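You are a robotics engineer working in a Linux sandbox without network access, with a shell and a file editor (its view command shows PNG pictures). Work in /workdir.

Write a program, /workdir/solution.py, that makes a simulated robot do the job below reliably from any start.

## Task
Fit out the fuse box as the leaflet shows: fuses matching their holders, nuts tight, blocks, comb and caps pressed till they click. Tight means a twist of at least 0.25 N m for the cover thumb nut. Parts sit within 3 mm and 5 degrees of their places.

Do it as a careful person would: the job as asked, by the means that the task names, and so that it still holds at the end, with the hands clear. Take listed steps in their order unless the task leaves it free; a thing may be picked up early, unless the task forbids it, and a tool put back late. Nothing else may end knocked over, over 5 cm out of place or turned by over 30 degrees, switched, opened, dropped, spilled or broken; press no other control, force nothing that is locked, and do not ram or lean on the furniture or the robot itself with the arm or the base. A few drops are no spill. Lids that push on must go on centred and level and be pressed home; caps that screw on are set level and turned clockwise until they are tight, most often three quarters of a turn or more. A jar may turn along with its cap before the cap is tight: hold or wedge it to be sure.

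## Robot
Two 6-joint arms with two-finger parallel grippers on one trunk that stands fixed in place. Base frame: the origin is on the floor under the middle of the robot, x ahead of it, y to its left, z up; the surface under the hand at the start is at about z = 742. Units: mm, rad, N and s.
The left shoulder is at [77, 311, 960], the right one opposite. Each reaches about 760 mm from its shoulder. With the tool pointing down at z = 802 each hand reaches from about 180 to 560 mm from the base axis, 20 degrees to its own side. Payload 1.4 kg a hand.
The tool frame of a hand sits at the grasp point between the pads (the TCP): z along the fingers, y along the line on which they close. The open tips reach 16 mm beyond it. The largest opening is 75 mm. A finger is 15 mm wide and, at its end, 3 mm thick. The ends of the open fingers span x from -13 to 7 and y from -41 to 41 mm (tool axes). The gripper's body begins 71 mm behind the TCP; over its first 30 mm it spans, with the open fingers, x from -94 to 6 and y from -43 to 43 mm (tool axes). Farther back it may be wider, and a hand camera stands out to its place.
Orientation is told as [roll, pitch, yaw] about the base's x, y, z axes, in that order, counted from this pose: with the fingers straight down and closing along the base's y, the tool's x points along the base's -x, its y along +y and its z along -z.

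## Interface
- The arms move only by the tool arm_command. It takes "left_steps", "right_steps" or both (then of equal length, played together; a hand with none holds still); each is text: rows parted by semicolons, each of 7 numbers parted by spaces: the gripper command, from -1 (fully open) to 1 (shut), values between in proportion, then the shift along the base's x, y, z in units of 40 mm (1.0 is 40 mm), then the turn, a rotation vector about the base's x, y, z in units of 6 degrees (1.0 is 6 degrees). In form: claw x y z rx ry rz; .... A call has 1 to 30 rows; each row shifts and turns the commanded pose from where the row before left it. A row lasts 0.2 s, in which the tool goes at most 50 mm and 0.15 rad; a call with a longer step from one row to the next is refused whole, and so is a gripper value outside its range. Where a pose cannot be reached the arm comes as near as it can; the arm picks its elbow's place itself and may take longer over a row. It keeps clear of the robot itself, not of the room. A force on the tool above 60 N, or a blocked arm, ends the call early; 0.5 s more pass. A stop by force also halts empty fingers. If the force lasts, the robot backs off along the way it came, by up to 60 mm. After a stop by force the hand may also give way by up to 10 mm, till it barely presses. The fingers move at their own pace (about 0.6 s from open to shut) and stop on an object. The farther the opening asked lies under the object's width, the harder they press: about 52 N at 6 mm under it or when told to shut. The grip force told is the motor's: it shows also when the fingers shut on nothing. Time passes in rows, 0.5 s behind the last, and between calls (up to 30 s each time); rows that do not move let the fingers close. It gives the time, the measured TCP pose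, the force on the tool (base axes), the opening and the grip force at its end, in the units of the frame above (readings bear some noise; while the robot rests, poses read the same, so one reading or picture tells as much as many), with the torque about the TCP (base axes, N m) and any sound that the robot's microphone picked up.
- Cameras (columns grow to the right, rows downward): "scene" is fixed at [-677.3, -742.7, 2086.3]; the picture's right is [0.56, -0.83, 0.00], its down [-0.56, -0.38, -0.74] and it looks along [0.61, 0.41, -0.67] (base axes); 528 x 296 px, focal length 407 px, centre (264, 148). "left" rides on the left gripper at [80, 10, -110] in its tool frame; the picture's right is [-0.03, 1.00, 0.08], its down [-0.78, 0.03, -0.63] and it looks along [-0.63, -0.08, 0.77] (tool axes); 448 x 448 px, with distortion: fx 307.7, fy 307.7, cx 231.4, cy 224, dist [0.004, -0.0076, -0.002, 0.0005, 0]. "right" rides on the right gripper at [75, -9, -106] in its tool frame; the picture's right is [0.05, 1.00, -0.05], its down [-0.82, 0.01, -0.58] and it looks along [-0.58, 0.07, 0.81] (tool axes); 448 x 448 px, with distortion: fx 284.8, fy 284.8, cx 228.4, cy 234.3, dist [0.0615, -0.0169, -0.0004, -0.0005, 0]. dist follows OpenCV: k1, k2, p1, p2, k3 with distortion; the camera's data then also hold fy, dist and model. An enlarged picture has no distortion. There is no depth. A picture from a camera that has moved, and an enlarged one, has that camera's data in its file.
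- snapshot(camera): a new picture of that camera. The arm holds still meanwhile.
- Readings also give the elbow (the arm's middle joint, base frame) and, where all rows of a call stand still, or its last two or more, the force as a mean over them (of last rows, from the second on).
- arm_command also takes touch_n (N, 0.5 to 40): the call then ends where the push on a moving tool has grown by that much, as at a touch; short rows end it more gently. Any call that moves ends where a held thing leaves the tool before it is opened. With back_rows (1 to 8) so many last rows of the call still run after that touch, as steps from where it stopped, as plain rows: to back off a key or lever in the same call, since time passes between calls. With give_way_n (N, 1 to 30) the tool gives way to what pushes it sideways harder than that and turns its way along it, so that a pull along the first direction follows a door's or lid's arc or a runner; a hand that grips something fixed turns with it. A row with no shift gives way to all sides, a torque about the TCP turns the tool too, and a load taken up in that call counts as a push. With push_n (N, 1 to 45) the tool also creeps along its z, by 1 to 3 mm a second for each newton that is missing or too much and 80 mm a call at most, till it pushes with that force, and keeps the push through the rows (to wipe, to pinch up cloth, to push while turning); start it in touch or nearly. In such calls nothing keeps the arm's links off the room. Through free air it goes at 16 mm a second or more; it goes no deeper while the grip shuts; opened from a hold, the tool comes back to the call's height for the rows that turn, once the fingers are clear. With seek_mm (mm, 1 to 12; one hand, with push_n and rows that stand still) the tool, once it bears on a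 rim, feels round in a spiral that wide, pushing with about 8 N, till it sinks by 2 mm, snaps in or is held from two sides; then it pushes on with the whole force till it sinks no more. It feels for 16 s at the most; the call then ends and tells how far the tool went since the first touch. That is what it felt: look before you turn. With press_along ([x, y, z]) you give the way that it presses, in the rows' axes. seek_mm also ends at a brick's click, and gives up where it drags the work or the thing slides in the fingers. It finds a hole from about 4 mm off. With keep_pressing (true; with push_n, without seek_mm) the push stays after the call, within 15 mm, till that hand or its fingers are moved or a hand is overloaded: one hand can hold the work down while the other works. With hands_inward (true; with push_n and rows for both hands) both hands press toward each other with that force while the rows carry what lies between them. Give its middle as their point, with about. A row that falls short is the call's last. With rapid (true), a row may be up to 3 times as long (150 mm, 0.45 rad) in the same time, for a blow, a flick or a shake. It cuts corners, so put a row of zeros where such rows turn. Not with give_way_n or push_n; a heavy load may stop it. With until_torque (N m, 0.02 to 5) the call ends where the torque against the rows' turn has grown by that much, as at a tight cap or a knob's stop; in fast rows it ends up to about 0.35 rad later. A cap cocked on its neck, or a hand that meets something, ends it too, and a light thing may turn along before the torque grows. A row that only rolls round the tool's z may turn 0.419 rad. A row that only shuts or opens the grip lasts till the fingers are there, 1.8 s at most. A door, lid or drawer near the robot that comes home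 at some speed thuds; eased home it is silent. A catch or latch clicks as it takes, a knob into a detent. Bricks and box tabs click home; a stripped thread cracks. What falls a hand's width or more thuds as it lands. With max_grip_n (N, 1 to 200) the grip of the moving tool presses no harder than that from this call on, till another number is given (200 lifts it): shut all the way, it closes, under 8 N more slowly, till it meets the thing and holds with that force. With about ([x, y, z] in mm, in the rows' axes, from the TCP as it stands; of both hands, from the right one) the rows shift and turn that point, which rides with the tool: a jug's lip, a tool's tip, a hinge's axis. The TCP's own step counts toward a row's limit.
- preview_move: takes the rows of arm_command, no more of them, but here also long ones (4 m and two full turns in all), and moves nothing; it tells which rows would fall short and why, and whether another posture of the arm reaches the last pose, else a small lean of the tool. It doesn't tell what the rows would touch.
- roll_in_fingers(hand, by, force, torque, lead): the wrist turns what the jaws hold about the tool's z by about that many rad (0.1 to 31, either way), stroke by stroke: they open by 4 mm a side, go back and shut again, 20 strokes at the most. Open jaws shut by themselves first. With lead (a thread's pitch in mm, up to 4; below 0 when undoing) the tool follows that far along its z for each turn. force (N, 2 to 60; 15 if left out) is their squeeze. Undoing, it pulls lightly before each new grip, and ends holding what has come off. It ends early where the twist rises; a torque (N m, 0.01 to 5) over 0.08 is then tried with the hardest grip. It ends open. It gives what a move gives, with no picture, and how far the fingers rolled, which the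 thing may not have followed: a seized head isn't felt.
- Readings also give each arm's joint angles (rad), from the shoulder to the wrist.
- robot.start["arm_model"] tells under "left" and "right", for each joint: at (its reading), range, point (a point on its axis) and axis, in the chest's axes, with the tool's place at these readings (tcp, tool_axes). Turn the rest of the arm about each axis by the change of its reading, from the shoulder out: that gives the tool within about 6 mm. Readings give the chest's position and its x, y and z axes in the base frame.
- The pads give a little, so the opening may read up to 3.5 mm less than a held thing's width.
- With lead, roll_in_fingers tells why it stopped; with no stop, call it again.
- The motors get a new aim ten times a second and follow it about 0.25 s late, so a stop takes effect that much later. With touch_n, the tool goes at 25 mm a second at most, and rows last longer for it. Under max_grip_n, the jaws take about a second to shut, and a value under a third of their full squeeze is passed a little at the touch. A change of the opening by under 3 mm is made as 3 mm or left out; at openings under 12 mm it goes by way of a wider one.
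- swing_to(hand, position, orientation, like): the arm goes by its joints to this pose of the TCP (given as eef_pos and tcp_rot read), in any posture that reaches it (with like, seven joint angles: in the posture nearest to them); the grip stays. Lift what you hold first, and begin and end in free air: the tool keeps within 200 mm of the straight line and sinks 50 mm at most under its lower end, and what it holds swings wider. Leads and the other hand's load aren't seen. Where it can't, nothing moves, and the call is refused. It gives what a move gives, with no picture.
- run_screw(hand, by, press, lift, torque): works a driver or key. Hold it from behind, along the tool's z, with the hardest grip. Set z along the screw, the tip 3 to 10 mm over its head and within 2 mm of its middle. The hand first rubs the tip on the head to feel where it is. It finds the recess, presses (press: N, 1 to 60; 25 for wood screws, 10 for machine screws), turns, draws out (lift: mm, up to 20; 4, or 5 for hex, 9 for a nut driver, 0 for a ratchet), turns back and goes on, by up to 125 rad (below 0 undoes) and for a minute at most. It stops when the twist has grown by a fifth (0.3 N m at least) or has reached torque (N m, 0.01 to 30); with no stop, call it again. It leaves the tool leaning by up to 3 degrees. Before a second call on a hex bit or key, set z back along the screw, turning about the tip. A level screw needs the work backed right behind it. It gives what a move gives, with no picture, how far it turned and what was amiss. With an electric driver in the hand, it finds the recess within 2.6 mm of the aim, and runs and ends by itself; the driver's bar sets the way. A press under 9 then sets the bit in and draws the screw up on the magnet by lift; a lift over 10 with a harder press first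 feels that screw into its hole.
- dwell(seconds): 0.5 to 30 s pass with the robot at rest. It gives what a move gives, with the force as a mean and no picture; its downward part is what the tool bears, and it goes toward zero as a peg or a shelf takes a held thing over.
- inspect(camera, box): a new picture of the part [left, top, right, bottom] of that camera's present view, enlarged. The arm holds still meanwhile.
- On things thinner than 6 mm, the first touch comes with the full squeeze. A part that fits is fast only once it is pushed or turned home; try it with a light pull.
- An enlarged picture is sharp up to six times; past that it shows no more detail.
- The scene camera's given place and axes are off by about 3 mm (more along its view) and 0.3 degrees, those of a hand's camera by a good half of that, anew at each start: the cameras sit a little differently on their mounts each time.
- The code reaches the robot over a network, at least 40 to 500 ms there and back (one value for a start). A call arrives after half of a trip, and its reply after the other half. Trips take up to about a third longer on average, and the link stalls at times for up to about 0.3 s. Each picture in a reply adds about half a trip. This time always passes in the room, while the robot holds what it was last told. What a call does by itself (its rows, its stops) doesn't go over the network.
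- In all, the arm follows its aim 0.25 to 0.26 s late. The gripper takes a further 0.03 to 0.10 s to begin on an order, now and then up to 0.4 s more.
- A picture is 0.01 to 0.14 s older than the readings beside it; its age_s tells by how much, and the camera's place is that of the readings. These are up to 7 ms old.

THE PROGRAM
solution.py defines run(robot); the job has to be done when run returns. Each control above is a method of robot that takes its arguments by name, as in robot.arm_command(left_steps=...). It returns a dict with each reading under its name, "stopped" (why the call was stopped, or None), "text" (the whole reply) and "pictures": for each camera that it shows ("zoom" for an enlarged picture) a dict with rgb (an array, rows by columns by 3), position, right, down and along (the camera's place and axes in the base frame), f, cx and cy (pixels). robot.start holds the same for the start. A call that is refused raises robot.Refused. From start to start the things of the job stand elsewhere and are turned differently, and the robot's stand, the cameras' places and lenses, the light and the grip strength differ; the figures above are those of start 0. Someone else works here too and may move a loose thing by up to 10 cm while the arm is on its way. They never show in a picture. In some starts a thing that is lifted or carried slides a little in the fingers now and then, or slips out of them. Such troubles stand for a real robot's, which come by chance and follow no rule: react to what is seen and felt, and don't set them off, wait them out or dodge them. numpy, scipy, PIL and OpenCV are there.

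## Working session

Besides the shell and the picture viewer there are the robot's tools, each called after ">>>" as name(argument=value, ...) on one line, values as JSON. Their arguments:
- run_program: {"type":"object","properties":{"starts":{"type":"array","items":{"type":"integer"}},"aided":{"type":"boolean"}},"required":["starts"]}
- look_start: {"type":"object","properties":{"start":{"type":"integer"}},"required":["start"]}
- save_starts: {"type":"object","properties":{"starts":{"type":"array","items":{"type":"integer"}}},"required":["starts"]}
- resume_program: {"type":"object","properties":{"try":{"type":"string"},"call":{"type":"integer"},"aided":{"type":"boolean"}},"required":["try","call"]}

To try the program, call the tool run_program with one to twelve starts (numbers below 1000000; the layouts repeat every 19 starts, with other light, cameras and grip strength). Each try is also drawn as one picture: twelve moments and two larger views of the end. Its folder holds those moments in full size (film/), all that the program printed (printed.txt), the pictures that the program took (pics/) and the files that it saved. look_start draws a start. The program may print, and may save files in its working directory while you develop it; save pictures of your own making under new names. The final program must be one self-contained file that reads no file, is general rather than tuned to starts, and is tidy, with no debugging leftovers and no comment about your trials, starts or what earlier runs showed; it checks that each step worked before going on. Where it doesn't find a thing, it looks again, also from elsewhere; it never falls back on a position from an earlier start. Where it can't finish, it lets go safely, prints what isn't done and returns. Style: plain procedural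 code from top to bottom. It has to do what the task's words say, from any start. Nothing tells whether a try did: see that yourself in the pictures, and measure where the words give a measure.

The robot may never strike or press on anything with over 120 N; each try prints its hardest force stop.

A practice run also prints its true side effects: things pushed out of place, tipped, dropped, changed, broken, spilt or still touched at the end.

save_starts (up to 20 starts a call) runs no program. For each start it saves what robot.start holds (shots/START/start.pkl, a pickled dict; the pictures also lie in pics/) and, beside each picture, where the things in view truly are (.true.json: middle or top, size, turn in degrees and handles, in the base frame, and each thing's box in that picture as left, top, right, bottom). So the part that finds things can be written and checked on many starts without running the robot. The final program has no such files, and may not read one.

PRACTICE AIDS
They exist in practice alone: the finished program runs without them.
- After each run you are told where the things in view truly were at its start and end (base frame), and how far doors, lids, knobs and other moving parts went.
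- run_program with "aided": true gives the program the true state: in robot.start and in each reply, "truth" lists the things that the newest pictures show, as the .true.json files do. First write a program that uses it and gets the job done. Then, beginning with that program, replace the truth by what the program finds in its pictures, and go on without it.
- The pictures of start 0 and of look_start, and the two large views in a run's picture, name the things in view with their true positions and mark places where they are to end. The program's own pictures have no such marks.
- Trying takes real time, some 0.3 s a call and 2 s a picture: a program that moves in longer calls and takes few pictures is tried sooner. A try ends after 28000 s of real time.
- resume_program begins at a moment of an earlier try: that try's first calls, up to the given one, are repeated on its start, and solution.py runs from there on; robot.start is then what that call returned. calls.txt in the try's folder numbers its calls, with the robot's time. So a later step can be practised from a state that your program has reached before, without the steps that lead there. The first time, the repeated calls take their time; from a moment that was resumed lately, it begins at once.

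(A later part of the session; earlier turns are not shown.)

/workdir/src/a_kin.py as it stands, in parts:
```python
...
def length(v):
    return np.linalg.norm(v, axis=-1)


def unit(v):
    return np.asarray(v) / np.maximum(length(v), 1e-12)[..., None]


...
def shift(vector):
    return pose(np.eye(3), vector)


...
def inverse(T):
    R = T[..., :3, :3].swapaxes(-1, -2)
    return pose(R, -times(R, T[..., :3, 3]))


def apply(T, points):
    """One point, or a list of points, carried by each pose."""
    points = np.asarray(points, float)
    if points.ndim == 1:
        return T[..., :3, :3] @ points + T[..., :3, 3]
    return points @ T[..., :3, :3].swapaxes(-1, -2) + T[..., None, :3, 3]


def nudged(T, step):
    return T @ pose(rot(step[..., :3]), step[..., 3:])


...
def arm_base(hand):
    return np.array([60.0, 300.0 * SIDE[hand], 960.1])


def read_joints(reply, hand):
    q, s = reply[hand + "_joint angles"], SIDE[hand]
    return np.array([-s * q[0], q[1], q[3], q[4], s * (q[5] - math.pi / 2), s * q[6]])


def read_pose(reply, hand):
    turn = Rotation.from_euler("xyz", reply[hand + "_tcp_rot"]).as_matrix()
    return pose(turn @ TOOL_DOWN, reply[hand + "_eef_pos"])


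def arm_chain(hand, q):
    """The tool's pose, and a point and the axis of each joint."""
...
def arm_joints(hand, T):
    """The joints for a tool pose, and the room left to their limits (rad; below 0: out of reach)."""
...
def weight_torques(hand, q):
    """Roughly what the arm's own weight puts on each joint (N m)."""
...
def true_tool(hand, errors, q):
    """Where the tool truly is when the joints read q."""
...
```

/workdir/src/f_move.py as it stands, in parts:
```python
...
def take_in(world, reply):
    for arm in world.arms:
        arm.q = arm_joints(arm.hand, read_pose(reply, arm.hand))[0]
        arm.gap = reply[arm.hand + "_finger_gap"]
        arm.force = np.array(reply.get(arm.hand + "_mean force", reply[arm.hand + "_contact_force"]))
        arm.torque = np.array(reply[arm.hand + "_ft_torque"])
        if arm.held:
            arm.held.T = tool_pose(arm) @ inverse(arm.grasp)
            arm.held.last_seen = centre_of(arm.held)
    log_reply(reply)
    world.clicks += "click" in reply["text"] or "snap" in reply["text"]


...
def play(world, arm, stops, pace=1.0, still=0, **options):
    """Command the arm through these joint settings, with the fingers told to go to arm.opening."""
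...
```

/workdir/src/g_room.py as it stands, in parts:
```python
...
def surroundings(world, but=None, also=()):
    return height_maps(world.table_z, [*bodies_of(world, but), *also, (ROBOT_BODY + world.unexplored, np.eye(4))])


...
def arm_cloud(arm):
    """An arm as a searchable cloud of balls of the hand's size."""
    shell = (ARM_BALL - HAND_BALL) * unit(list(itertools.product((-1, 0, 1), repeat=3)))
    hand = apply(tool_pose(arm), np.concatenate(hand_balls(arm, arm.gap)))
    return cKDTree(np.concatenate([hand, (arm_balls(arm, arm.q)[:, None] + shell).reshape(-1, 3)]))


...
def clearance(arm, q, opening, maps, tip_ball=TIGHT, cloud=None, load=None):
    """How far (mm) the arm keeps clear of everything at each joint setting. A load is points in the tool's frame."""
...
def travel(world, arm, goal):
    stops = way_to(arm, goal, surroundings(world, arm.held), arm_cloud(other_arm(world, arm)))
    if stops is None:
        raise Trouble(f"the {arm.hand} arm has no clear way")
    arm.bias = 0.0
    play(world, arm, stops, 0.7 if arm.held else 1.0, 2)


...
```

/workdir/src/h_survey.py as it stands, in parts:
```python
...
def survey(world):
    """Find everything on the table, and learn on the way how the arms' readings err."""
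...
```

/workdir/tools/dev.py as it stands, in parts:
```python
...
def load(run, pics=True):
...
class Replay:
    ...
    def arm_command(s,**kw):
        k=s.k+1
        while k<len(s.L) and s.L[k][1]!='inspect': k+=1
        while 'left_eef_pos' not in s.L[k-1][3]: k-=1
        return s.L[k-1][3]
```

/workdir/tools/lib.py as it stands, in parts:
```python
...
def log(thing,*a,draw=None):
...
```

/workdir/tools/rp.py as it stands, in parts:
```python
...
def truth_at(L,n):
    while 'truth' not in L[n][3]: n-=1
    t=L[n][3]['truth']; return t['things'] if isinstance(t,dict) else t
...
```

```bash
cd /workdir && cat > tools/slim.py <<'E'
from rp import *
def slim(run):
    """the log without pictures (cached)"""
    f=f'/workdir/runs/{run}/slim.pkl'
    if not os.path.exists(f):
        L={}
        with open(f'/workdir/runs/{run}/log.pkl','rb') as g:
            while True:
                try: e=pickle.load(g)
                except Exception: break
                e[3].pop('pictures',None); L[e[0]]=e
        pickle.dump(L,open(f,'wb'))
    return pickle.load(open(f,'rb'))
E
cat > /tmp/a.py <<'E'
import sys,re; sys.path.insert(0,'/workdir/tools')
from slim import *
for s in (194,199,201,202):
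    run=f'035_start{s}'; L=slim(run); rows={h:[] for h in HANDS}
    for line in open(f'/workdir/runs/{run}/log.txt'):
        m=re.match(r'(\d+) (\w+) measure (\S+) (\S+) \[(.*?)\] \[(.*?)\]',line)
        if m and '[' not in m[4] and float(m[3])>.55 and float(m[4])>.55:
            n=int(m[1]); h=L[n-3][2]['camera']; k=n
            while 'left_eef_pos' not in L[k][3]: k-=1
            q=read_joints(L[k][3],h); d=np.array(m[5].split(),float)-np.array(m[6].split(),float); rows[h].append((q[2],d[2],d[3]))
    for h in HANDS:
        r=np.array(rows[h]); print(s,h,*[f'{b:.1f}:{np.median(r[k,1]):.1f},{np.median(r[k,2]):.1f}({k.sum()})' for b in np.arange(.4,1.7,.1) for k in [np.abs(r[:,0]-b)<.05] if k.sum()])
E
python3 /tmp/a.py | cut -c1-400 | head -36
```

```text
194 left 0.4:3.3,1.2(1) 0.5:1.4,0.7(2)
194 right 0.5:5.1,1.2(2) 0.6:2.1,0.6(8) 0.7:1.4,0.5(6) 0.8:0.9,0.9(7) 0.9:0.9,0.5(7) 1.0:1.5,0.9(4) 1.1:1.7,-0.6(1) 1.3:2.1,0.5(1) 1.4:2.0,0.3(3) 1.5:2.0,-0.3(1)
199 left 0.7:-3.4,0.1(2) 0.8:-2.2,-0.6(2) 0.9:0.3,1.8(2)
199 right 0.7:-4.6,0.5(2) 0.8:-2.7,0.0(5) 0.9:-0.7,-1.6(3) 1.5:2.1,-0.8(1)
201 left 0.5:-1.2,0.9(2) 0.6:-0.6,0.9(2) 0.7:-0.1,0.2(3) 0.9:-1.4,0.0(1)
201 right 0.7:3.8,0.0(1) 0.8:2.3,0.5(2) 0.9:-1.1,-0.1(4) 1.0:0.2,0.9(2) 1.3:0.6,0.6(4)
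202 left 0.7:1.9,0.3(2) 0.8:1.4,1.1(3) 1.1:-2.2,0.4(1) 1.5:-0.3,0.0(1)
202 right 0.4:-1.8,0.9(1) 0.5:-1.8,1.0(1) 0.6:0.3,2.6(1) 0.7:0.4,1.2(2) 0.9:-1.6,1.1(4) 1.0:-1.7,0.7(7) 1.1:-1.0,0.5(3) 1.2:-1.2,-0.3(1)
```

```bash
cd /workdir && cat > /tmp/a.py <<'E'
import sys,re; sys.path.insert(0,'/workdir/tools')
from slim import *
D=pickle.load(open('/workdir/v/held.pkl','rb'))
for s,(w,d) in D.items():
    for a in w.arms:
        u=unit(np.array([490,w.box.T[1,3],1080])-arm_base(a.hand))
        print(s,a.hand,'off',a.errors[:6]/DEG,'len',a.errors[24:27],'rot',a.errors[27:30]/DEG,'d',a.errors[30:33],round(a.errors[30:33]@u,1))
w,looks=pickle.load(open('/workdir/runs/020_start199/survey.pkl','rb'))
for a in w.arms: print(a.hand,a.errors[:6]/DEG,a.errors[27:30]/DEG,a.errors[30:33],np.sort([l[0].q[2] for l in looks if l[0].arm is a])[:8])
E
python3 /tmp/a.py | cut -c1-400 | head -36
```

```text
194 left off [-0.08  0.3   0.32  0.32 -0.38 -0.57] len [ 0.03  0.15 -0.15] rot [ 0.19 -0.55 -0.31] d [-1.32 -1.28  1.87] 0.2
194 right off [-0.02  0.1  -0.12  2.47 -1.12  0.46] len [-0.63 -0.57  0.3 ] rot [-0.13 -0.59 -0.08] d [ 1.33  1.27 -1.87] 1.3
195 left off [-0.06  0.02 -0.08  0.77  0.53  1.62] len [-1.16  0.38 -0.5 ] rot [-0.02 -0.75 -0.25] d [-1.41  1.    0.29] -1.6
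195 right off [-0.04  0.19  0.47  0.73  1.75  1.58] len [-0.51  0.36  0.15] rot [ 0.03 -0.97 -0.16] d [ 1.41 -0.99 -0.28] 0.5
199 left off [ 0.29  0.81  0.57  0.5  -1.77  3.94] len [-1.04  0.85 -0.26] rot [ 0.31 -0.93  1.16] d [ 6.05  1.67 -0.22] 4.1
199 right off [ 0.15  0.39  0.28 -4.02  0.95  1.34] len [-0.73 -0.13 -0.33] rot [-0.22 -0.34  0.6 ] d [-6.04 -1.66  0.21] -5.6
201 left off [-0.13  0.58  0.07 -1.32 -1.98 -2.58] len [-0.14  0.03 -0.58] rot [ 0.22 -0.44 -0.53] d [-2.88 -0.65  3.97] -1.0
201 right off [-0.08  0.2   0.04  3.47 -2.24  1.12] len [-0.18 -0.5   0.04] rot [-0.37 -0.84 -0.31] d [ 2.88  0.66 -3.92] 1.8
202 left off [-0.03  0.35  0.35  2.3   4.06  2.81] len [-0.5   0.63  0.01] rot [ 0.01 -0.35 -0.1 ] d [ 1.78 -1.46  0.53] 2.4
202 right off [ 0.15 -0.05 -0.34 -0.18  1.61  0.69] len [-1.07 -0.24 -0.03] rot [-0.02 -0.44  0.62] d [-1.78  1.46 -0.52] -0.7
left [ 0.3   0.46  0.64  0.55 -1.89  3.9 ] [ 0.37 -0.72  1.18] [ 6.76  2.89 -0.69] [0.72 0.78 0.83 0.88 0.92 0.94 1.04 1.3 ]
right [ 0.2   0.44  0.18 -4.17  0.79  1.29] [-0.18 -0.27  0.78] [-6.76 -2.89  0.75] [0.78 0.86 0.96 1.06 1.12 1.13 1.14 1.15]
```

```bash
cd /workdir && cat > /tmp/a.py <<'E'
import sys,re; sys.path.insert(0,'/workdir/tools')
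from slim import *
D=pickle.load(open('/workdir/v/held.pkl','rb'))
for s,hand in ((199,'right'),(201,'right'),(194,'right')):
  w,d=D[s]; L=slim(f'035_start{s}'); a=w.arms[HANDS.index(hand)]; cnt=0
  for h,name,n,q,c,z in d:
    if h!=hand or len(n)<12 or 'holder' not in name: continue
    cnt+=1
    if cnt>2: break
    print(s,name); last=None
    for k in range(len(n)):
        x=[x for x in truth_at(L,n[k]) if x['name']==name][0]
        if L[n[k]][3][h+'_contact_force'][2]>3: break
        if last is not None and np.abs(q[k]-last).max()<.05: continue
        last=q[k]; T=true_tool(h,a.errors,q[k]); R=arm_chain(h,q[k])[0]
        print('  ',n[k],q[k],x['tilt'],apply(inverse(T),np.array(c[k])).round(1),(T-R)[:3,3].round(0))
E
python3 /tmp/a.py | cut -c1-400 | head -56
```

```text
199 red fuse holder
   649 [ 0.29  0.46  1.97  0.75 -0.28  1.43] 3 [ 0.7  8.9 25.1] [ 7.  8. -3.]
   651 [ 0.41  0.72  1.09  1.17  0.21 -1.55] 13 [-5.5 -5.  22.1] [0. 9. 0.]
   652 [ 0.43  0.92  0.91  1.19  0.26 -1.85] 6 [-6.4 -3.9 22.7] [-0.  9.  0.]
   658 [ 0.44  1.15  0.64  1.32  0.26 -1.86] 1 [-8.1  1.  25.6] [-1.  9. -1.]
   664 [ 0.46  1.11  0.77  1.23  0.22 -1.88] 2 [-7.5 -1.7 24.9] [-1. 10. -1.]
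   670 [ 0.45  1.12  0.71  1.28  0.24 -1.87] 1 [-6.  -1.5 25.4] [-1.  9. -1.]
   672 [ 0.45  1.16  0.66  1.31  0.24 -1.86] 0 [-6.6 -0.3 25.1] [-0.  9. -1.]
   688 [ 0.45  1.14  0.73  1.27  0.25 -1.87] 1 [-7.3 -0.7 24.9] [-1.  9. -1.]
199 green fuse holder
   766 [ 0.26  0.44  1.95  0.78 -0.19  1.45] 3 [ 2.4  9.1 27.2] [ 8.  8. -2.]
   768 [ 0.4   0.73  1.02  1.25  0.15 -1.62] 12 [-4.7 -5.1 23.8] [ 1. 10. -0.]
   769 [ 0.41  0.94  0.84  1.28  0.17 -1.82] 6 [-5.8 -3.9 25.2] [ 0. 10. -0.]
   774 [ 0.43  1.16  0.59  1.4   0.17 -1.85] 1 [-6.8  1.2 27.5] [ 0. 10. -2.]
   792 [ 0.44  1.2   0.54  1.43  0.13 -1.86] 2 [-6.5  2.1 28.9] [ 0. 10. -2.]
   793 [ 0.44  1.1   0.52  1.5   0.14 -1.86] 2 [-5.1  1.5 28.3] [ 0. 10. -1.]
   795 [-0.33  0.15  2.31  0.81  0.09 -0.74] 4 [ 1.7 -7.8 27.8] [ 9. -2. -3.]
   797 [-0.34  0.32  2.28  0.74  0.09 -0.74] 1 [ 0.8 -8.2 27.7] [ 9. -2. -4.]
201 red fuse holder
   479 [0.97 0.79 1.28 1.02 0.01 0.4 ] 4 [-7.1 -4.3 25.2] [  4. -21.  -3.]
   481 [ 0.45  0.73  1.05  1.12  0.15 -1.96] 8 [ 9.9  5.4 26.4] [ -6. -16. -12.]
   482 [ 0.45  0.8   1.03  1.09  0.16 -1.96] 8 [ 9.6  5.8 26.5] [ -6. -16. -12.]
   488 [ 0.44  0.97  0.93  1.13  0.15 -1.96] 1 [ 8.2  7.  25.1] [ -7. -17. -10.]
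   505 [ 0.45  1.    0.96  1.07  0.15 -1.97] 1 [ 7.6  7.1 25.1] [ -6. -17. -10.]
201 green fuse holder
   549 [0.93 0.72 1.38 0.92 0.06 0.11] 3 [-5.8 -0.8 26.5] [  3. -21.  -5.]
   551 [ 0.43  0.8   1.    1.14  0.07 -1.91] 8 [11.9  6.2 26.9] [ -7. -16. -10.]
   556 [ 0.42  0.98  0.91  1.17  0.07 -1.9 ] 1 [ 9.6  7.8 24.9] [ -7. -17.  -8.]
194 blue fuse holder
   406 [0.88 0.45 1.88 0.45 0.07 0.15] 3 [ 0.5 -4.5 29.8] [ -1. -12.  -5.]
   408 [0.58 0.88 0.9  0.99 0.17 0.6 ] 6 [-1.3 -4.  29.8] [ -6. -10.  -6.]
   414 [0.58 1.14 0.61 1.13 0.16 0.6 ] 1 [-0.  -3.2 28.6] [ -6. -11.  -5.]
   423 [0.58 1.17 0.55 1.16 0.18 0.6 ] 0 [ 1.4 -2.9 28.1] [ -6. -11.  -5.]
   424 [0.57 1.15 0.65 1.09 0.18 0.6 ] 1 [-0.4 -4.  29.3] [ -6. -11.  -4.]
   425 [0.58 1.15 0.58 1.14 0.18 0.6 ] 0 [ 2.  -4.6 27.5] [ -6. -11.  -5.]
   426 [0.58 1.15 0.63 1.11 0.18 0.6 ] 0 [ 1.1 -4.8 28.6] [ -6. -11.  -5.]
   434 [0.58 1.17 0.56 1.15 0.18 0.6 ] 0 [ 2.5 -5.  27.7] [ -6. -11.  -5.]
   440 [0.58 1.16 0.61 1.12 0.18 0.6 ] 1 [ 1.4 -5.  28.6] [ -5. -11.  -5.]
   445 [0.58 1.15 0.66 1.07 0.18 0.6 ] 0 [ 0.4 -5.8 28.1] [ -5. -11.  -5.]
194 red fuse holder
   566 [-0.12  0.36  2.02  0.62 -0.15 -1.27] 3 [ 2.4  8.1 27.7] [-10.  -1.  -2.]
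   568 [0.56 0.88 0.9  1.06 0.12 0.62] 6 [-3.6 -5.6 29.1] [ -6. -10.  -4.]
   573 [0.57 1.11 0.67 1.17 0.13 0.62] 1 [-3.6 -5.  28.4] [ -6. -11.  -3.]
   593 [0.57 1.14 0.61 1.2  0.13 0.63] 0 [-2.5 -4.7 27.8] [ -6. -11.  -4.]
   603 [0.57 1.14 0.68 1.13 0.13 0.62] 0 [-3.4 -5.7 28.2] [ -6. -11.  -3.]
```

```bash
cd /workdir && cat > tools/x1.py <<'E'
a=w.arms[1]; take_in(w,w.robot.start); a.opening=0
for b in w.arms: b.command=b.q
take_in(w,w.robot.arm_command(right_steps='1 0 0 1 0 0 0;'*3+'1 0 0 0 0 0 0')); a.command=a.q
rng=np.random.default_rng(1); maps=surroundings(w); cloud=arm_cloud(w.arms[0]); qs=[]
def ok(q): return clearance(a,q,20,maps,HAND_BALL,cloud)>30
for az,el,pitch,yaw,roll in ((.3,1.05,2.8,0,0),(.3,1.05,2.8,.2,-1.8),(-.3,1.3,2.3,0,0),(-.3,1.2,2.5,.6,1.2)):
    for b in (.08,.16,.24,.32,.4,.5,.6,.7,.85,1,1.2,1.5,1.8):
        q=np.array([az,el-b/2,b+ELBOW_BEND,pitch-el-b/2-ELBOW_BEND,yaw,roll])
        if ok(q) and abs(q[3])<1.52: qs.append(q)
R=[]
while len(R)<90:
    q=rng.uniform((-.7,-.2,.4,-.3,-.8,-2),(.9,1.5,2.5,1.5,.8,2)); T=arm_chain('right',q)[0]
    if ok(q) and T[2,2]<-.5 and T[2,3]<1000 and T[0,3]>250: R.append(q)
qs+=sorted(R,key=lambda q:q[0])
for q in qs:
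    with suppress(Trouble): travel(w,a,q); play(w,a,[],still=2)
E
echo "035_start199/ck230.pkl x1.py" > ck.txt; ls runs/035_start199/ck230.pkl
```

```text
runs/035_start199/ck230.pkl
```

>>> resume_program(try="035_start199", call=238, aided=true)

```text
start 199: the program ran to its end; ended at 852 s after 287 calls; force stops 0; side effects: fusebox cap is still touched; picture: runs/036_start199/film.png
truly, at the start (base frame, mm): blue cartridge fuse middle [446.0, 204.0, 757.0], turned -54.0 degrees; red cartridge fuse middle [718.0, 393.0, 757.0], turned -163.0 degrees; green cartridge fuse middle [465.0, 340.0, 757.0], turned -19.0 degrees; fuse box cover middle [596.0, -255.0, 761.0], turned -102.0 degrees; blue fuse holder middle [386.0, 376.0, 748.0], turned -2.0 degrees; fuse cap middle [414.0, -99.0, 748.0], turned 169.0 degrees; red fuse holder middle [401.0, -8.0, 748.0], turned -14.0 degrees; fuse cap middle [580.0, -397.0, 748.0], turned 165.0 degrees; green fuse holder middle [484.0, 237.0, 748.0], turned 26.0 degrees; fuse cap middle [629.0, -475.0, 748.0], turned -167.0 degrees; yellow fuse holder middle [535.0, 548.0, 748.0], turned 73.0 degrees; fuse cap middle [529.0, -447.0, 748.0], turned -32.0 degrees; isolator block middle [370.0, 159.0, 756.0], turned 15.0 degrees; busbar comb middle [772.0, 295.0, 742.0], turned -37.0 degrees; cover thumb nut middle [740.0, -73.0, 744.0], turned 41.0 degrees; cover thumb nut middle [386.0, -162.0, 744.0], turned 145.0 degrees
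truly, at the end (base frame, mm): blue cartridge fuse middle [446.0, 204.0, 757.0], turned -54.0 degrees; red cartridge fuse middle [718.0, 393.0, 757.0], turned -163.0 degrees; yellow cartridge fuse middle [572.0, 265.0, 757.0], turned 43.0 degrees; fuse box cover middle [596.0, -255.0, 761.0], turned -102.0 degrees; blue fuse holder middle [386.0, 376.0, 748.0], turned -2.0 degrees; fuse cap middle [428.0, 65.0, 914.0], turned 154.0 degrees; red fuse holder middle [303.0, 508.0, 748.0], turned 86.0 degrees; fuse cap middle [580.0, -397.0, 748.0], turned 165.0 degrees; green fuse holder middle [484.0, 237.0, 748.0], turned 26.0 degrees; fuse cap middle [629.0, -475.0, 748.0], turned -167.0 degrees; yellow fuse holder middle [535.0, 548.0, 748.0], turned 73.0 degrees; fuse cap middle [529.0, -447.0, 748.0], turned -32.0 degrees; isolator block middle [261.0, 378.0, 756.0], turned 34.0 degrees; busbar comb middle [772.0, 295.0, 742.0], turned -37.0 degrees; cover thumb nut middle [740.0, -73.0, 744.0], turned 41.0 degrees; cover thumb nut middle [386.0, -162.0, 744.0], turned 145.0 degrees
5
```

```bash
cd /workdir && cat > /tmp/a.py <<'E'
import sys,re; sys.path.insert(0,'/workdir/tools')
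from slim import *
from scipy.optimize import least_squares
L=slim('036_start199'); Q=[];C=[];Y=[]
for n in sorted(L):
    e=L[n]
    if e[1]=='arm_command' and e[2]['right_steps'].count(';')==1:
        T=read_pose(e[3],'right'); c=[x for x in truth_at(L,n) if x['name']=='fuse cap' and length(T[:3,3]-x['centre'])<45]
        if c: Q.append(arm_joints('right',T)[0]); C.append(c[0]['centre']); Y.append((c[0]['yaw'],c[0]['tilt']))
Q=np.array(Q);C=np.array(C); print(len(Q)); pickle.dump((Q,C,np.array(Y)),open('/workdir/v/cap.pkl','wb'))
T,P,A=arm_chain('right',Q); u=unit(P[:,3]-P[:,1]); v=np.cross(u,A[:,1])
E=C-apply(T,13.5*EZ)
for k in range(44): print(Q[k],np.array([E[k]@u[k],E[k]@A[k,1],E[k]@v[k]]).round(1))
E
python3 /tmp/a.py | cut -c1-400 | head -56
```

```text
142
[ 0.3   1.05  0.24  1.51 -0.01  0.  ] [10.1  5.3  0.6]
[ 0.31  1.02  0.29  1.48 -0.01 -0.  ] [10.2  5.1 -0.5]
[ 0.31  0.99  0.36  1.46 -0.01 -0.  ] [ 6.6  4.  -5.5]
[ 0.3   0.94  0.47  1.4  -0.01 -0.  ] [ 4.7  5.  -4.1]
[ 0.3   0.89  0.56  1.36 -0.01  0.  ] [ 3.1  4.8 -2.2]
[ 0.3   0.83  0.68  1.3  -0.01  0.  ] [1.7 4.4 0.1]
[ 0.3   0.78  0.79  1.24 -0.    0.  ] [-0.2  4.9  2. ]
[ 0.3   0.72  0.91  1.18 -0.    0.  ] [0.7 4.8 1.9]
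[ 0.3   0.64  1.06  1.1  -0.01 -0.  ] [0.8 4.8 2.8]
[ 0.3   0.56  1.22  1.03 -0.   -0.  ] [0.9 4.6 2.5]
[ 0.3   0.46  1.41  0.93 -0.   -0.  ] [1.1 4.  2.3]
[ 0.3   0.31  1.72  0.78 -0.   -0.  ] [0.7 4.7 3. ]
[ 0.3   0.16  2.02  0.62 -0.   -0.  ] [1.3 3.7 2.8]
[ 0.3   1.05  0.24  1.51  0.2  -1.8 ] [ 8.9  6.5 -1.5]
[ 0.3   0.96  0.45  1.41  0.2  -1.8 ] [ 6.1  7.  -1.2]
[ 0.3   0.91  0.53  1.37  0.2  -1.8 ] [5.5 6.6 0.9]
[ 0.3   0.88  0.61  1.33  0.2  -1.8 ] [4.2 6.8 1.7]
[ 0.3   0.83  0.71  1.28  0.2  -1.8 ] [2.4 7.  4.2]
[ 0.3   0.78  0.81  1.23  0.2  -1.8 ] [1.1 6.4 6.4]
[ 0.3   0.72  0.92  1.17  0.2  -1.81] [1.4 7.1 6.2]
[ 0.3   0.64  1.07  1.09  0.2  -1.8 ] [1.4 6.4 6.6]
[ 0.3   0.57  1.22  1.02  0.2  -1.81] [1.6 7.2 6.2]
[ 0.3   0.46  1.43  0.91  0.2  -1.81] [2.2 6.1 6.8]
[ 0.29  0.32  1.73  0.76  0.2  -1.8 ] [2.4 7.1 6.9]
[ 0.29  0.17  2.03  0.61  0.2  -1.8 ] [2.2 6.5 7.2]
[-0.3   1.29  0.26  0.75  0.01 -0.01] [ 8.8 -0.4  4. ]
[-0.3   1.3   0.24  0.76  0.   -0.02] [10.2 -1.6  7.4]
[-0.3   1.26  0.35  0.72  0.01 -0.01] [ 7.1  0.2 -0.3]
[-0.3   1.2   0.47  0.65  0.   -0.01] [ 4.  -0.2  1.2]
[-0.3   1.14  0.58  0.6   0.   -0.01] [ 3.1 -0.8  2.9]
[-0.3   1.08  0.7   0.54  0.   -0.01] [ 1.3 -2.   5.2]
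[-0.3   1.03  0.8   0.49  0.   -0.01] [-0.3 -2.3  7.2]
[-0.3   0.98  0.89  0.44  0.   -0.02] [-1.8 -2.2  9.5]
[-0.3   0.9   1.05  0.36  0.   -0.01] [-0.9 -2.5  9.8]
[-0.3   0.82  1.21  0.28 -0.   -0.02] [-1.2 -3.5  9.7]
[-0.3   0.73  1.4   0.18  0.   -0.01] [-0.1 -2.9  9.2]
[-0.3   0.57  1.71  0.03 -0.   -0.02] [-1.1 -2.5 10.2]
[-0.3   0.41  2.01 -0.11 -0.   -0.01] [ 0.3 -2.4 10.4]
[-0.3   1.16  0.32  1.02  0.59  1.19] [ 9.4 -2.8 -0.3]
[-0.3   1.16  0.32  1.02  0.59  1.19] [ 9.4 -2.8 -0.3]
[-0.3   1.1   0.46  0.95  0.59  1.18] [ 7.1 -2.5  0.9]
[-0.3   1.07  0.51  0.92  0.59  1.18] [ 6.3 -3.7  2. ]
[-0.3   1.04  0.57  0.9   0.59  1.19] [ 4.9 -3.3  3. ]
[-0.3   0.99  0.68  0.84  0.59  1.19] [ 3.7 -4.1  5.7]
```

```bash
cd /workdir && cat > /tmp/a.py <<'E'
import sys,re; sys.path.insert(0,'/workdir/tools')
from slim import *
L=slim('036_start199'); k=0
for n in sorted(L):
    e=L[n]
    if e[1]=='arm_command' and e[2]['right_steps'].count(';')==1:
        T=read_pose(e[3],'right'); c=[x for x in truth_at(L,n) if x['name']=='fuse cap' and length(T[:3,3]-x['centre'])<45][0]
        k+=1
        if k<11 or 25<k<36:
            q=read_joints(e[3],'right'); F=arm_chain('right',q)[0]
            print(q[1:4],(F-T)[:3,3].round(1),T[:3,3].round(1),c['centre'],c['tilt'],round(math.acos(-T[2,2])/DEG,1),e[3]['right_contact_force'])
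E
python3 /tmp/a.py | cut -c1-400 | head -56
```

```text
[1.04 0.27 1.5 ] [-0.4  0.1  0. ] [ 544.3 -148.8  976.2] [555.0, -140.0, 969.0] 23 19.7 [0.2, 0.8, -1.0]
[1.03 0.27 1.5 ] [ 0.2 -0.1 -0.3] [ 543.5 -148.9  977. ] [555.0, -140.0, 969.0] 23 19.7 [0.4, 0.4, 0.8]
[0.99 0.36 1.46] [ 0.1 -0.6  0.3] [ 540.9 -149.6  975.2] [552.0, -142.0, 961.0] 22 19.1 [1.3, 1.1, 1.3]
[0.94 0.47 1.4 ] [ 0.  -0.3  0.4] [ 539.4 -150.8  974. ] [548.0, -143.0, 960.0] 22 19.2 [2.9, 0.2, 1.7]
[0.89 0.56 1.35] [-0.   0.2  0.6] [ 536.6 -151.9  973.1] [543.0, -145.0, 960.0] 22 19.2 [3.7, 1.7, 1.2]
[0.83 0.69 1.29] [ 0.   0.3 -0.2] [ 530.7 -153.9  970.8] [535.0, -148.0, 959.0] 22 19.1 [2.2, 1.2, 1.0]
[0.78 0.79 1.24] [ 0.2 -0.4  0.4] [ 525.3 -155.6  968.1] [527.0, -150.0, 957.0] 23 19.2 [2.7, 1.6, 0.9]
[0.72 0.91 1.18] [-0.1  0.3  0.1] [ 517.5 -157.7  964.8] [520.0, -152.0, 954.0] 23 19.3 [3.1, 0.8, 0.6]
[0.64 1.06 1.1 ] [-0.4  0.4 -0.3] [ 505.8 -161.6  958.9] [508.0, -156.0, 949.0] 23 19.4 [3.2, 1.3, 0.9]
[0.56 1.22 1.03] [ 0.2 -0.4  0.5] [ 489.6 -166.5  950.2] [492.0, -161.0, 940.0] 23 19.2 [1.7, 0.3, 0.2]
[1.28 0.27 0.74] [ 0.1 -0.4  1. ] [ 697.4 -495.5  906.8] [714.0, -501.0, 904.0] 51 48.2 [-1.3, 0.6, 0.3]
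[1.29 0.27 0.75] [-0.1 -0.   0. ] [ 698.4 -494.3  905.2] [715.0, -501.0, 906.0] 51 48.2 [-0.6, 0.6, 0.0]
[1.27 0.32 0.73] [ 0.4  0.5 -0.2] [ 693.9 -495.3  897.7] [710.0, -500.0, 890.0] 50 46.9 [0.9, -0.3, 0.4]
[1.19 0.47 0.65] [-0.2  0.6 -0.5] [ 693.1 -494.9  899.9] [706.0, -499.0, 893.0] 50 47.5 [3.1, -0.9, -0.5]
[1.14 0.58 0.6 ] [-0.  -0.4 -0.2] [ 688.6 -492.7  898.5] [700.0, -497.0, 893.0] 50 47.2 [3.1, -1.3, -0.1]
[1.08 0.69 0.54] [ 0.3  0.1 -0.4] [ 683.2 -490.3  897.8] [692.0, -495.0, 894.0] 50 47.3 [3.2, -0.7, -0.2]
[1.03 0.8  0.49] [ 0.1 -0.1  0.5] [ 677.3 -488.6  897.3] [684.0, -493.0, 895.0] 51 47.4 [4.4, -1.5, 0.6]
[0.98 0.9  0.44] [-0.2 -0.1 -0.2] [ 670.2 -486.3  895.5] [675.0, -490.0, 895.0] 51 47.3 [2.9, -0.5, 0.0]
[0.9  1.05 0.36] [0.3 0.4 0.8] [ 656.6 -482.8  893.9] [662.0, -487.0, 894.0] 51 47.5 [3.4, -0.8, 0.7]
[0.82 1.21 0.28] [ 0.1 -0.1 -0.1] [ 640.2 -476.9  890.1] [645.0, -482.0, 890.0] 51 47.4 [1.8, -1.2, -0.7]
```

```bash
cd /workdir && cat > /tmp/a.py <<'E'
import sys,re; sys.path.insert(0,'/workdir/tools')
from slim import *
from scipy.optimize import least_squares
Q,C,Y=pickle.load(open('/workdir/v/cap.pkl','rb')); w=pickle.load(open('/workdir/v/held.pkl','rb'))[199][0]; e0=w.arms[1].errors
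T,P,A=arm_chain('right',Q); ok=Q[:,2]>.95; print(ok.sum())
def fit(name,f,n,prior):
    r=least_squares(lambda x:np.r_[(f(x)-C)[ok].ravel()/.4,x/prior],np.zeros(n)); print(name,np.sqrt(((f(r.x)-C)[ok]**2).mean(0)),r.x); return f(r.x)
fit('survey model+gauge',lambda x:apply(nudged(shift((400,0,750)),x[3:]*[DEG,DEG,DEG,1,1,1])@shift((-400,0,-750))@true_tool('right',e0,Q),x[:3]+(0,0,13)),9,10)
fit('read+gauge',lambda x:apply(nudged(shift((400,0,750)),x[3:]*[DEG,DEG,DEG,1,1,1])@shift((-400,0,-750))@T,x[:3]+(0,0,13)),9,10)
tau=weight_torques('right',Q)
fit('offsets',lambda x:apply(arm_chain('right',Q+x[3:]*DEG)[0],x[:3]+(0,0,13)),9,10)
fit('offsets+give',lambda x:apply(arm_chain('right',Q+x[3:9]*DEG+tau*np.r_[0,x[9:],0]*DEG)[0],x[:3]+(0,0,13)),13,10)
fit('offsets+shift',lambda x:x[9:]+apply(arm_chain('right',Q+x[3:9]*DEG)[0],x[:3]+(0,0,13)),12,10)
fit('offsets+shift+give',lambda x:x[9:12]+apply(arm_chain('right',Q+x[3:9]*DEG+tau*np.r_[0,x[12:],0]*DEG)[0],x[:3]+(0,0,13)),16,10)
E
python3 /tmp/a.py | cut -c1-400 | head -56
```

```text
99
survey model+gauge [0.76 0.99 0.55] [ 1.67  0.44  1.52  0.07 -0.18 -0.99 -2.93 -4.57  2.84]
read+gauge [2.41 4.16 3.79] [ 0.39 -0.55  2.45  0.05 -1.94 -0.18  1.96  0.38  3.83]
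offsets [3.15 4.18 3.24] [ 2.29 -0.91 -1.5  -0.28 -1.99  3.1  -3.88  0.9   0.7 ]
offsets+give [2.71 4.3  1.7 ] [ 2.56 -0.87  4.11 -0.34 -5.88  5.08 -4.24  1.01  0.65  0.28 -0.3   1.34  3.25]
offsets+shift [0.68 0.91 0.8 ] [  1.52  -0.48   0.17  -0.16  -0.14   0.08  -3.43   0.7    0.37 -14.14  -0.28  -0.49]
offsets+shift+give [0.6  0.78 0.69] [  1.5   -0.53   1.48  -0.19  -0.99   0.38  -3.65   0.74   0.39 -13.67  -0.22  -0.33   0.05  -0.     0.35   0.37]
```

```bash
cd /workdir && sed -i 's/HAND_BALL,cloud)>30/HAND_BALL,cloud)>65/; s/len(R)<90/len(R)<60/' tools/x1.py && echo "035_start201/ck466.pkl x1.py" > ck.txt; ls runs/035_start201/ck466.pkl
```

```text
runs/035_start201/ck466.pkl
```

>>> resume_program(try="035_start201", call=478, aided=true)

```text
start 201: the program ran to its end; ended at 1097 s after 225 calls; force stops 0; side effects: fusebox holder red is still touched; picture: runs/037_start201/film.png
truly, at the start (base frame, mm): blue cartridge fuse middle [381.0, 353.0, 765.0], turned -52.0 degrees; red cartridge fuse middle [498.0, 405.0, 765.0], turned 25.0 degrees; green cartridge fuse middle [652.0, 309.0, 765.0], turned -172.0 degrees; yellow cartridge fuse middle [549.0, 394.0, 765.0], turned -34.0 degrees; fuse box cover middle [646.0, -351.0, 768.0], turned -19.0 degrees; blue fuse holder middle [503.0, 512.0, 757.0], turned 102.0 degrees; fuse cap middle [367.0, -470.0, 757.0], turned -142.0 degrees; red fuse holder middle [274.0, 423.0, 757.0], turned 167.0 degrees; fuse cap middle [370.0, -265.0, 757.0], turned -176.0 degrees; green fuse holder middle [360.0, 169.0, 757.0], turned -22.0 degrees; fuse cap middle [443.0, -490.0, 757.0], turned -37.0 degrees; yellow fuse holder middle [652.0, 17.0, 757.0], turned -179.0 degrees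; fuse cap middle [427.0, -167.0, 757.0], turned -111.0 degrees; isolator block middle [284.0, 284.0, 763.0], turned -112.0 degrees; busbar comb middle [606.0, 348.0, 751.0], turned -84.0 degrees; cover thumb nut middle [625.0, -228.0, 753.0], turned 179.0 degrees
truly, at the end (base frame, mm): blue cartridge fuse middle [381.0, 353.0, 765.0], turned -52.0 degrees; red cartridge fuse middle [498.0, 405.0, 765.0], turned 25.0 degrees; green cartridge fuse middle [652.0, 309.0, 765.0], turned -172.0 degrees; yellow cartridge fuse middle [549.0, 394.0, 765.0], turned -34.0 degrees; fuse box cover middle [646.0, -351.0, 768.0], turned -19.0 degrees; blue fuse holder middle [509.0, 5.0, 795.0], turned -85.0 degrees; fuse cap middle [367.0, -470.0, 757.0], turned -142.0 degrees; red fuse holder middle [437.0, 47.0, 893.0], turned 102.0 degrees; green fuse holder middle [360.0, 169.0, 757.0], turned -22.0 degrees; fuse cap middle [443.0, -490.0, 757.0], turned -37.0 degrees; yellow fuse holder middle [325.0, 565.0, 757.0], turned -16.0 degrees; isolator block middle [507.0, 33.0, 800.0], turned -85.0 degrees; busbar comb middle [390.0, 439.0, 751.0], turned -41.0 degrees; cover thumb nut middle [625.0, -228.0, 753.0], turned 179.0 degrees; fuse box base middle [511.0, -8.0, 789.0], turned -85.0 degrees; fuse rack middle [519.0, 252.0, 756.0], turned -91.0 degrees
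5
```

```bash
cd /workdir && cat > /tmp/a.py <<'E'
import sys,re; sys.path.insert(0,'/workdir/tools')
from slim import *
from scipy.optimize import least_squares
L=slim('037_start201'); Q=[];C=[];Y=[]
for n in sorted(L):
    e=L[n]
    if e[1]=='arm_command' and e[2]['right_steps'].count(';')==1:
        T=read_pose(e[3],'right'); c=[x for x in truth_at(L,n) if x['name']=='red fuse holder' and length(T[:3,3]-x['centre'])<55]
        if c: Q.append(arm_joints('right',T)[0]); C.append(c[0]['centre']); Y.append((c[0]['yaw'],c[0]['tilt']))
Q=np.array(Q);C=np.array(C); print(len(Q)); pickle.dump((Q,C,np.array(Y)),open('/workdir/v/cap2.pkl','wb'))
T,P,A=arm_chain('right',Q); u=unit(P[:,3]-P[:,1]); v=np.cross(u,A[:,1]); ok=Q[:,2]>1.05
f=lambda x:x[9:]+apply(arm_chain('right',Q+x[3:9]*DEG)[0],x[:3]+(0,0,25))
x=least_squares(lambda x:np.r_[(f(x)-C)[ok].ravel()/.4,x/10],np.zeros(12)).x; E=C-f(x); print(x,E[ok].std(0))
for k in [*range(12),*range(26,38)]: print(Q[k,1:4],np.array([E[k]@u[k],E[k]@A[k,1],E[k]@v[k]]).round(1),round(x[9:]@u[k],1),Y[k][1],round(math.acos(-T[k,2,2])/DEG,1))
E
python3 /tmp/a.py | cut -c1-400 | head -56
```

```text
112
[-1.33 -0.57 -1.35  0.56 -0.56  0.18  3.86 -2.39  0.46 15.19  2.53 -8.29] [1.22 1.08 2.11]
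[0.96 0.42 1.43] [-11.1   1.5   4. ] 9.0 20 19.6
[0.96 0.42 1.43] [-11.1   1.5   4. ] 9.0 20 19.6
[0.93 0.48 1.4 ] [-10.2   2.1   2.7] 9.1 20 18.7
[0.89 0.56 1.36] [-7.7  2.1  3.2] 9.1 20 19.0
[0.86 0.63 1.32] [-6.1  1.2  2. ] 9.1 20 18.9
[0.81 0.74 1.27] [-2.7  1.7  0.7] 9.1 20 18.9
[0.76 0.83 1.22] [-2.   1.1  1.2] 9.1 20 18.8
[0.71 0.93 1.17] [-1.2  1.5  1.4] 9.0 20 18.9
[0.63 1.09 1.09] [-0.8  0.8  1. ] 9.0 20 18.9
[0.56 1.23 1.02] [-0.8  0.5  1.4] 9.0 20 18.9
[0.46 1.43 0.92] [-0.9  1.3  1.4] 8.9 21 19.0
[0.31 1.73 0.77] [-0.5  1.2  1.7] 8.9 21 19.0
[1.2  0.42 0.68] [-14.5  -2.5  -1.9] 10.9 48 47.8
[1.2  0.46 0.66] [-13.7  -2.5  -2. ] 11.0 48 47.5
[1.19 0.47 0.65] [-13.4  -2.7  -2.8] 11.1 48 47.5
[1.14 0.56 0.61] [-10.8  -3.   -1.4] 11.0 48 47.3
[1.1  0.65 0.57] [-8.9 -1.7 -1.3] 11.0 48 47.3
[1.05 0.74 0.52] [-5.5 -1.2  0.1] 11.0 48 47.4
[1.   0.84 0.47] [-3.6  0.2  0.6] 11.0 49 47.4
[0.95 0.94 0.42] [-3.1  0.4  1. ] 11.0 49 47.3
[0.88 1.09 0.34] [-2.2  0.7  0.5] 11.0 49 47.2
[0.8  1.24 0.27] [-2.1  0.4  1.6] 10.9 49 47.4
[0.71 1.43 0.18] [-1.9  0.6  1.5] 10.9 49 47.2
[0.56 1.73 0.03] [-1.7  0.6  1.7] 10.8 49 47.4
```

```bash
cd /workdir && cat > /tmp/a.py <<'E'
import sys,re; sys.path.insert(0,'/workdir/tools')
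from slim import *
from scipy.optimize import least_squares
Q,C,Y=pickle.load(open('/workdir/v/cap.pkl','rb')); k=Q[:,2]>.33; Q,C=Q[k],C[k]
tau=weight_torques('right',Q)
def model(x,order,mode):
    seat=x[18:24]*[DEG,DEG,DEG,1,1,1]; q=Q
    for it in range(1 if mode==0 else 4):
        T,P,A=arm_chain('right',Q+mode*(q-Q))
        J=np.concatenate([A,np.cross(A,arm_base('right')-P)],-1).swapaxes(1,2)
        dq=np.linalg.solve(J,np.broadcast_to(seat,Q.shape)[...,None])[...,0]
        q=Q+dq*np.minimum(1,(.15+x[24]/100)/np.linalg.norm(dq,order,axis=1))[:,None]
    return apply(arm_chain('right',q+(x[:6]+x[6:12]*tau+x[12:18]*np.tanh(tau/.03))*DEG)[0],x[25:]+(0,0,13))
prior=np.r_[[.5]*3,[2.5]*3,.01,.05,.05,.5,.5,.5,[.1]*6,1,1,1,10,10,10,5,3,3,3]
for order in (np.inf,2):
  for mode in (0,.5,1):
    x0=np.zeros(28); x0[21]=-10; x0[3]=-3
    x=least_squares(lambda x:np.r_[(model(x,order,mode)-C).ravel()/.4,x/prior],x0).x; E=model(x,order,mode)-C
    print(order,mode,E[Q[:,2]>.95].std(0),np.sqrt((E[Q[:,2]<.95]**2).mean(0)),'\n',x)
E
python3 /tmp/a.py | cut -c1-400 | head -56
```

```text
inf 0 [0.44 0.75 0.31] [0.58 1.13 0.43] 
 [  0.07  -0.22   0.23  -3.86   0.89   0.26   0.     0.04   0.02   0.27   0.57   0.1    0.    -0.01   0.01   0.16   0.07   0.12  -0.15  -0.58  -0.3  -14.05  -0.19   1.22
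   0.37   1.72  -0.49   1.95]
inf 0.5 [0.49 0.76 0.32] [0.61 1.04 0.47] 
 [  0.11  -0.2    0.26  -3.73   0.86   0.27   0.     0.05   0.01   0.23   0.28   0.09   0.    -0.01   0.01   0.18   0.08   0.12  -0.16  -0.74  -0.34 -14.03  -0.04   0.25
  -0.6    1.69  -0.51   1.75]
inf 1 [0.61 0.77 0.42] [0.86 1.06 0.66] 
 [  0.14  -0.32   0.4   -3.66   0.84   0.29  -0.     0.06  -0.     0.26   0.22   0.1   -0.    -0.01   0.02   0.2    0.1    0.14  -0.17  -0.78  -0.37 -13.66   0.08   0.01
  -1.96   1.69  -0.53   1.85]
2 0 [0.44 0.75 0.31] [0.57 1.13 0.43] 
 [  0.07  -0.22   0.22  -3.88   0.89   0.26  -0.     0.04   0.02   0.27   0.59   0.1    0.    -0.01   0.01   0.16   0.07   0.12  -0.15  -0.58  -0.31 -14.06  -0.19   1.32
   4.24   1.72  -0.49   1.98]
2 0.5 [0.49 0.76 0.32] [0.62 1.04 0.46] 
 [  0.11  -0.2    0.26  -3.75   0.86   0.27  -0.     0.05   0.01   0.23   0.28   0.09   0.    -0.01   0.01   0.18   0.08   0.12  -0.16  -0.74  -0.35 -14.04  -0.04   0.33
   3.17   1.69  -0.51   1.77]
2 1 [0.61 0.77 0.42] [0.89 1.05 0.65] 
 [  0.14  -0.31   0.39  -3.68   0.84   0.29  -0.     0.06  -0.     0.26   0.24   0.1    0.    -0.01   0.02   0.2    0.1    0.14  -0.17  -0.78  -0.38 -13.67   0.08   0.11
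   1.52   1.69  -0.53   1.89]
```

```bash
cd /workdir && sed -i 's/for order in (np.inf,2)/for order in (np.inf,)/; s/for mode in (0,.5,1)/for mode in (0,)/; $d' /tmp/a.py && cat >> /tmp/a.py <<'E'
T,P,A=arm_chain('right',Q); r=length((C-arm_base('right'))[:,:2]); e=-(E*A[:,1]).sum(1)/r*1000; d=np.diff(Q[:,0],prepend=0)*1000
print(*[f'{a:.0f}:{b:.1f}' for a,b in zip(d,e)])
E
python3 /tmp/a.py
```

```text
306:1.9 -1:3.2 -1:2.4 -0:1.2 -1:1.7 1:1.3 -0:1.4 -0:1.0 0:-0.3 -1:1.3 1:-1.7 -3:2.8 -1:1.8 -1:2.0 -0:2.1 -0:0.5 -1:1.8 1:0.5 -1:2.2 1:-0.1 -2:2.1 1:0.7 -596:-2.0 1:-0.4 1:0.6 1:1.1 0:2.4 0:4.0 -1:3.6 2:1.9 -1:2.7 1:3.2 -2:3.5 -2:-2.7 1:-3.6 0:-1.8 1:-0.8 1:0.4 0:2.0 -0:2.1 0:2.6 -0:3.2 1:2.4 -0:3.7 -381:3.0 11:0.1 30:-1.6 0:-1.6 42:-1.7 13:0.3 18:-1.1 -0:-1.7 28:-3.9 7:2.1 8:-0.8 6:-2.0 5:-1.3 3:-0.9 18:-1.8 5:-0.3 -5:1.2 7:-2.0 13:-0.6 12:2.5 4:-1.9 8:-1.3 21:-1.8 1:-1.6 12:2.8 25:-0.6 9:0.2 9:-1.5 11:-0.4 5:-2.4 28:-2.4 21:-3.2 41:-1.7 15:-2.1 15:-1.6 4:-0.7 2:-0.3 31:-1.4 8:-1.8 -1:-2.2 13:-1.2 7:-2.3 44:-3.2 8:0.2 9:-0.9 19:-2.1 9:-0.8 33:-1.8 1:-0.3 4:-0.3 19:-2.6 70:-2.0 9:-2.9 20:-0.4 6:2.2 76:-1.4 15:-0.9 15:-0.8 1:0.6 10:1.0 34:-1.0 4:2.3 45:-2.3 4:-0.4 11:-1.0 26:-1.9 37:-1.3 1:3.5 20:-3.1 3:2.4 4:-0.0 13:-0.3 3:1.3 9:-1.9 7:1.6 11:-0.8 5:0.2 0:-0.4 16:2.1 8:-1.6 19:-2.1 17:1.6 23:0.6 32:-1.5 4:-0.5 9:-1.2 40:-1.0 35:-1.6 185:-2.0 26:0.8 9:-1.3
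```

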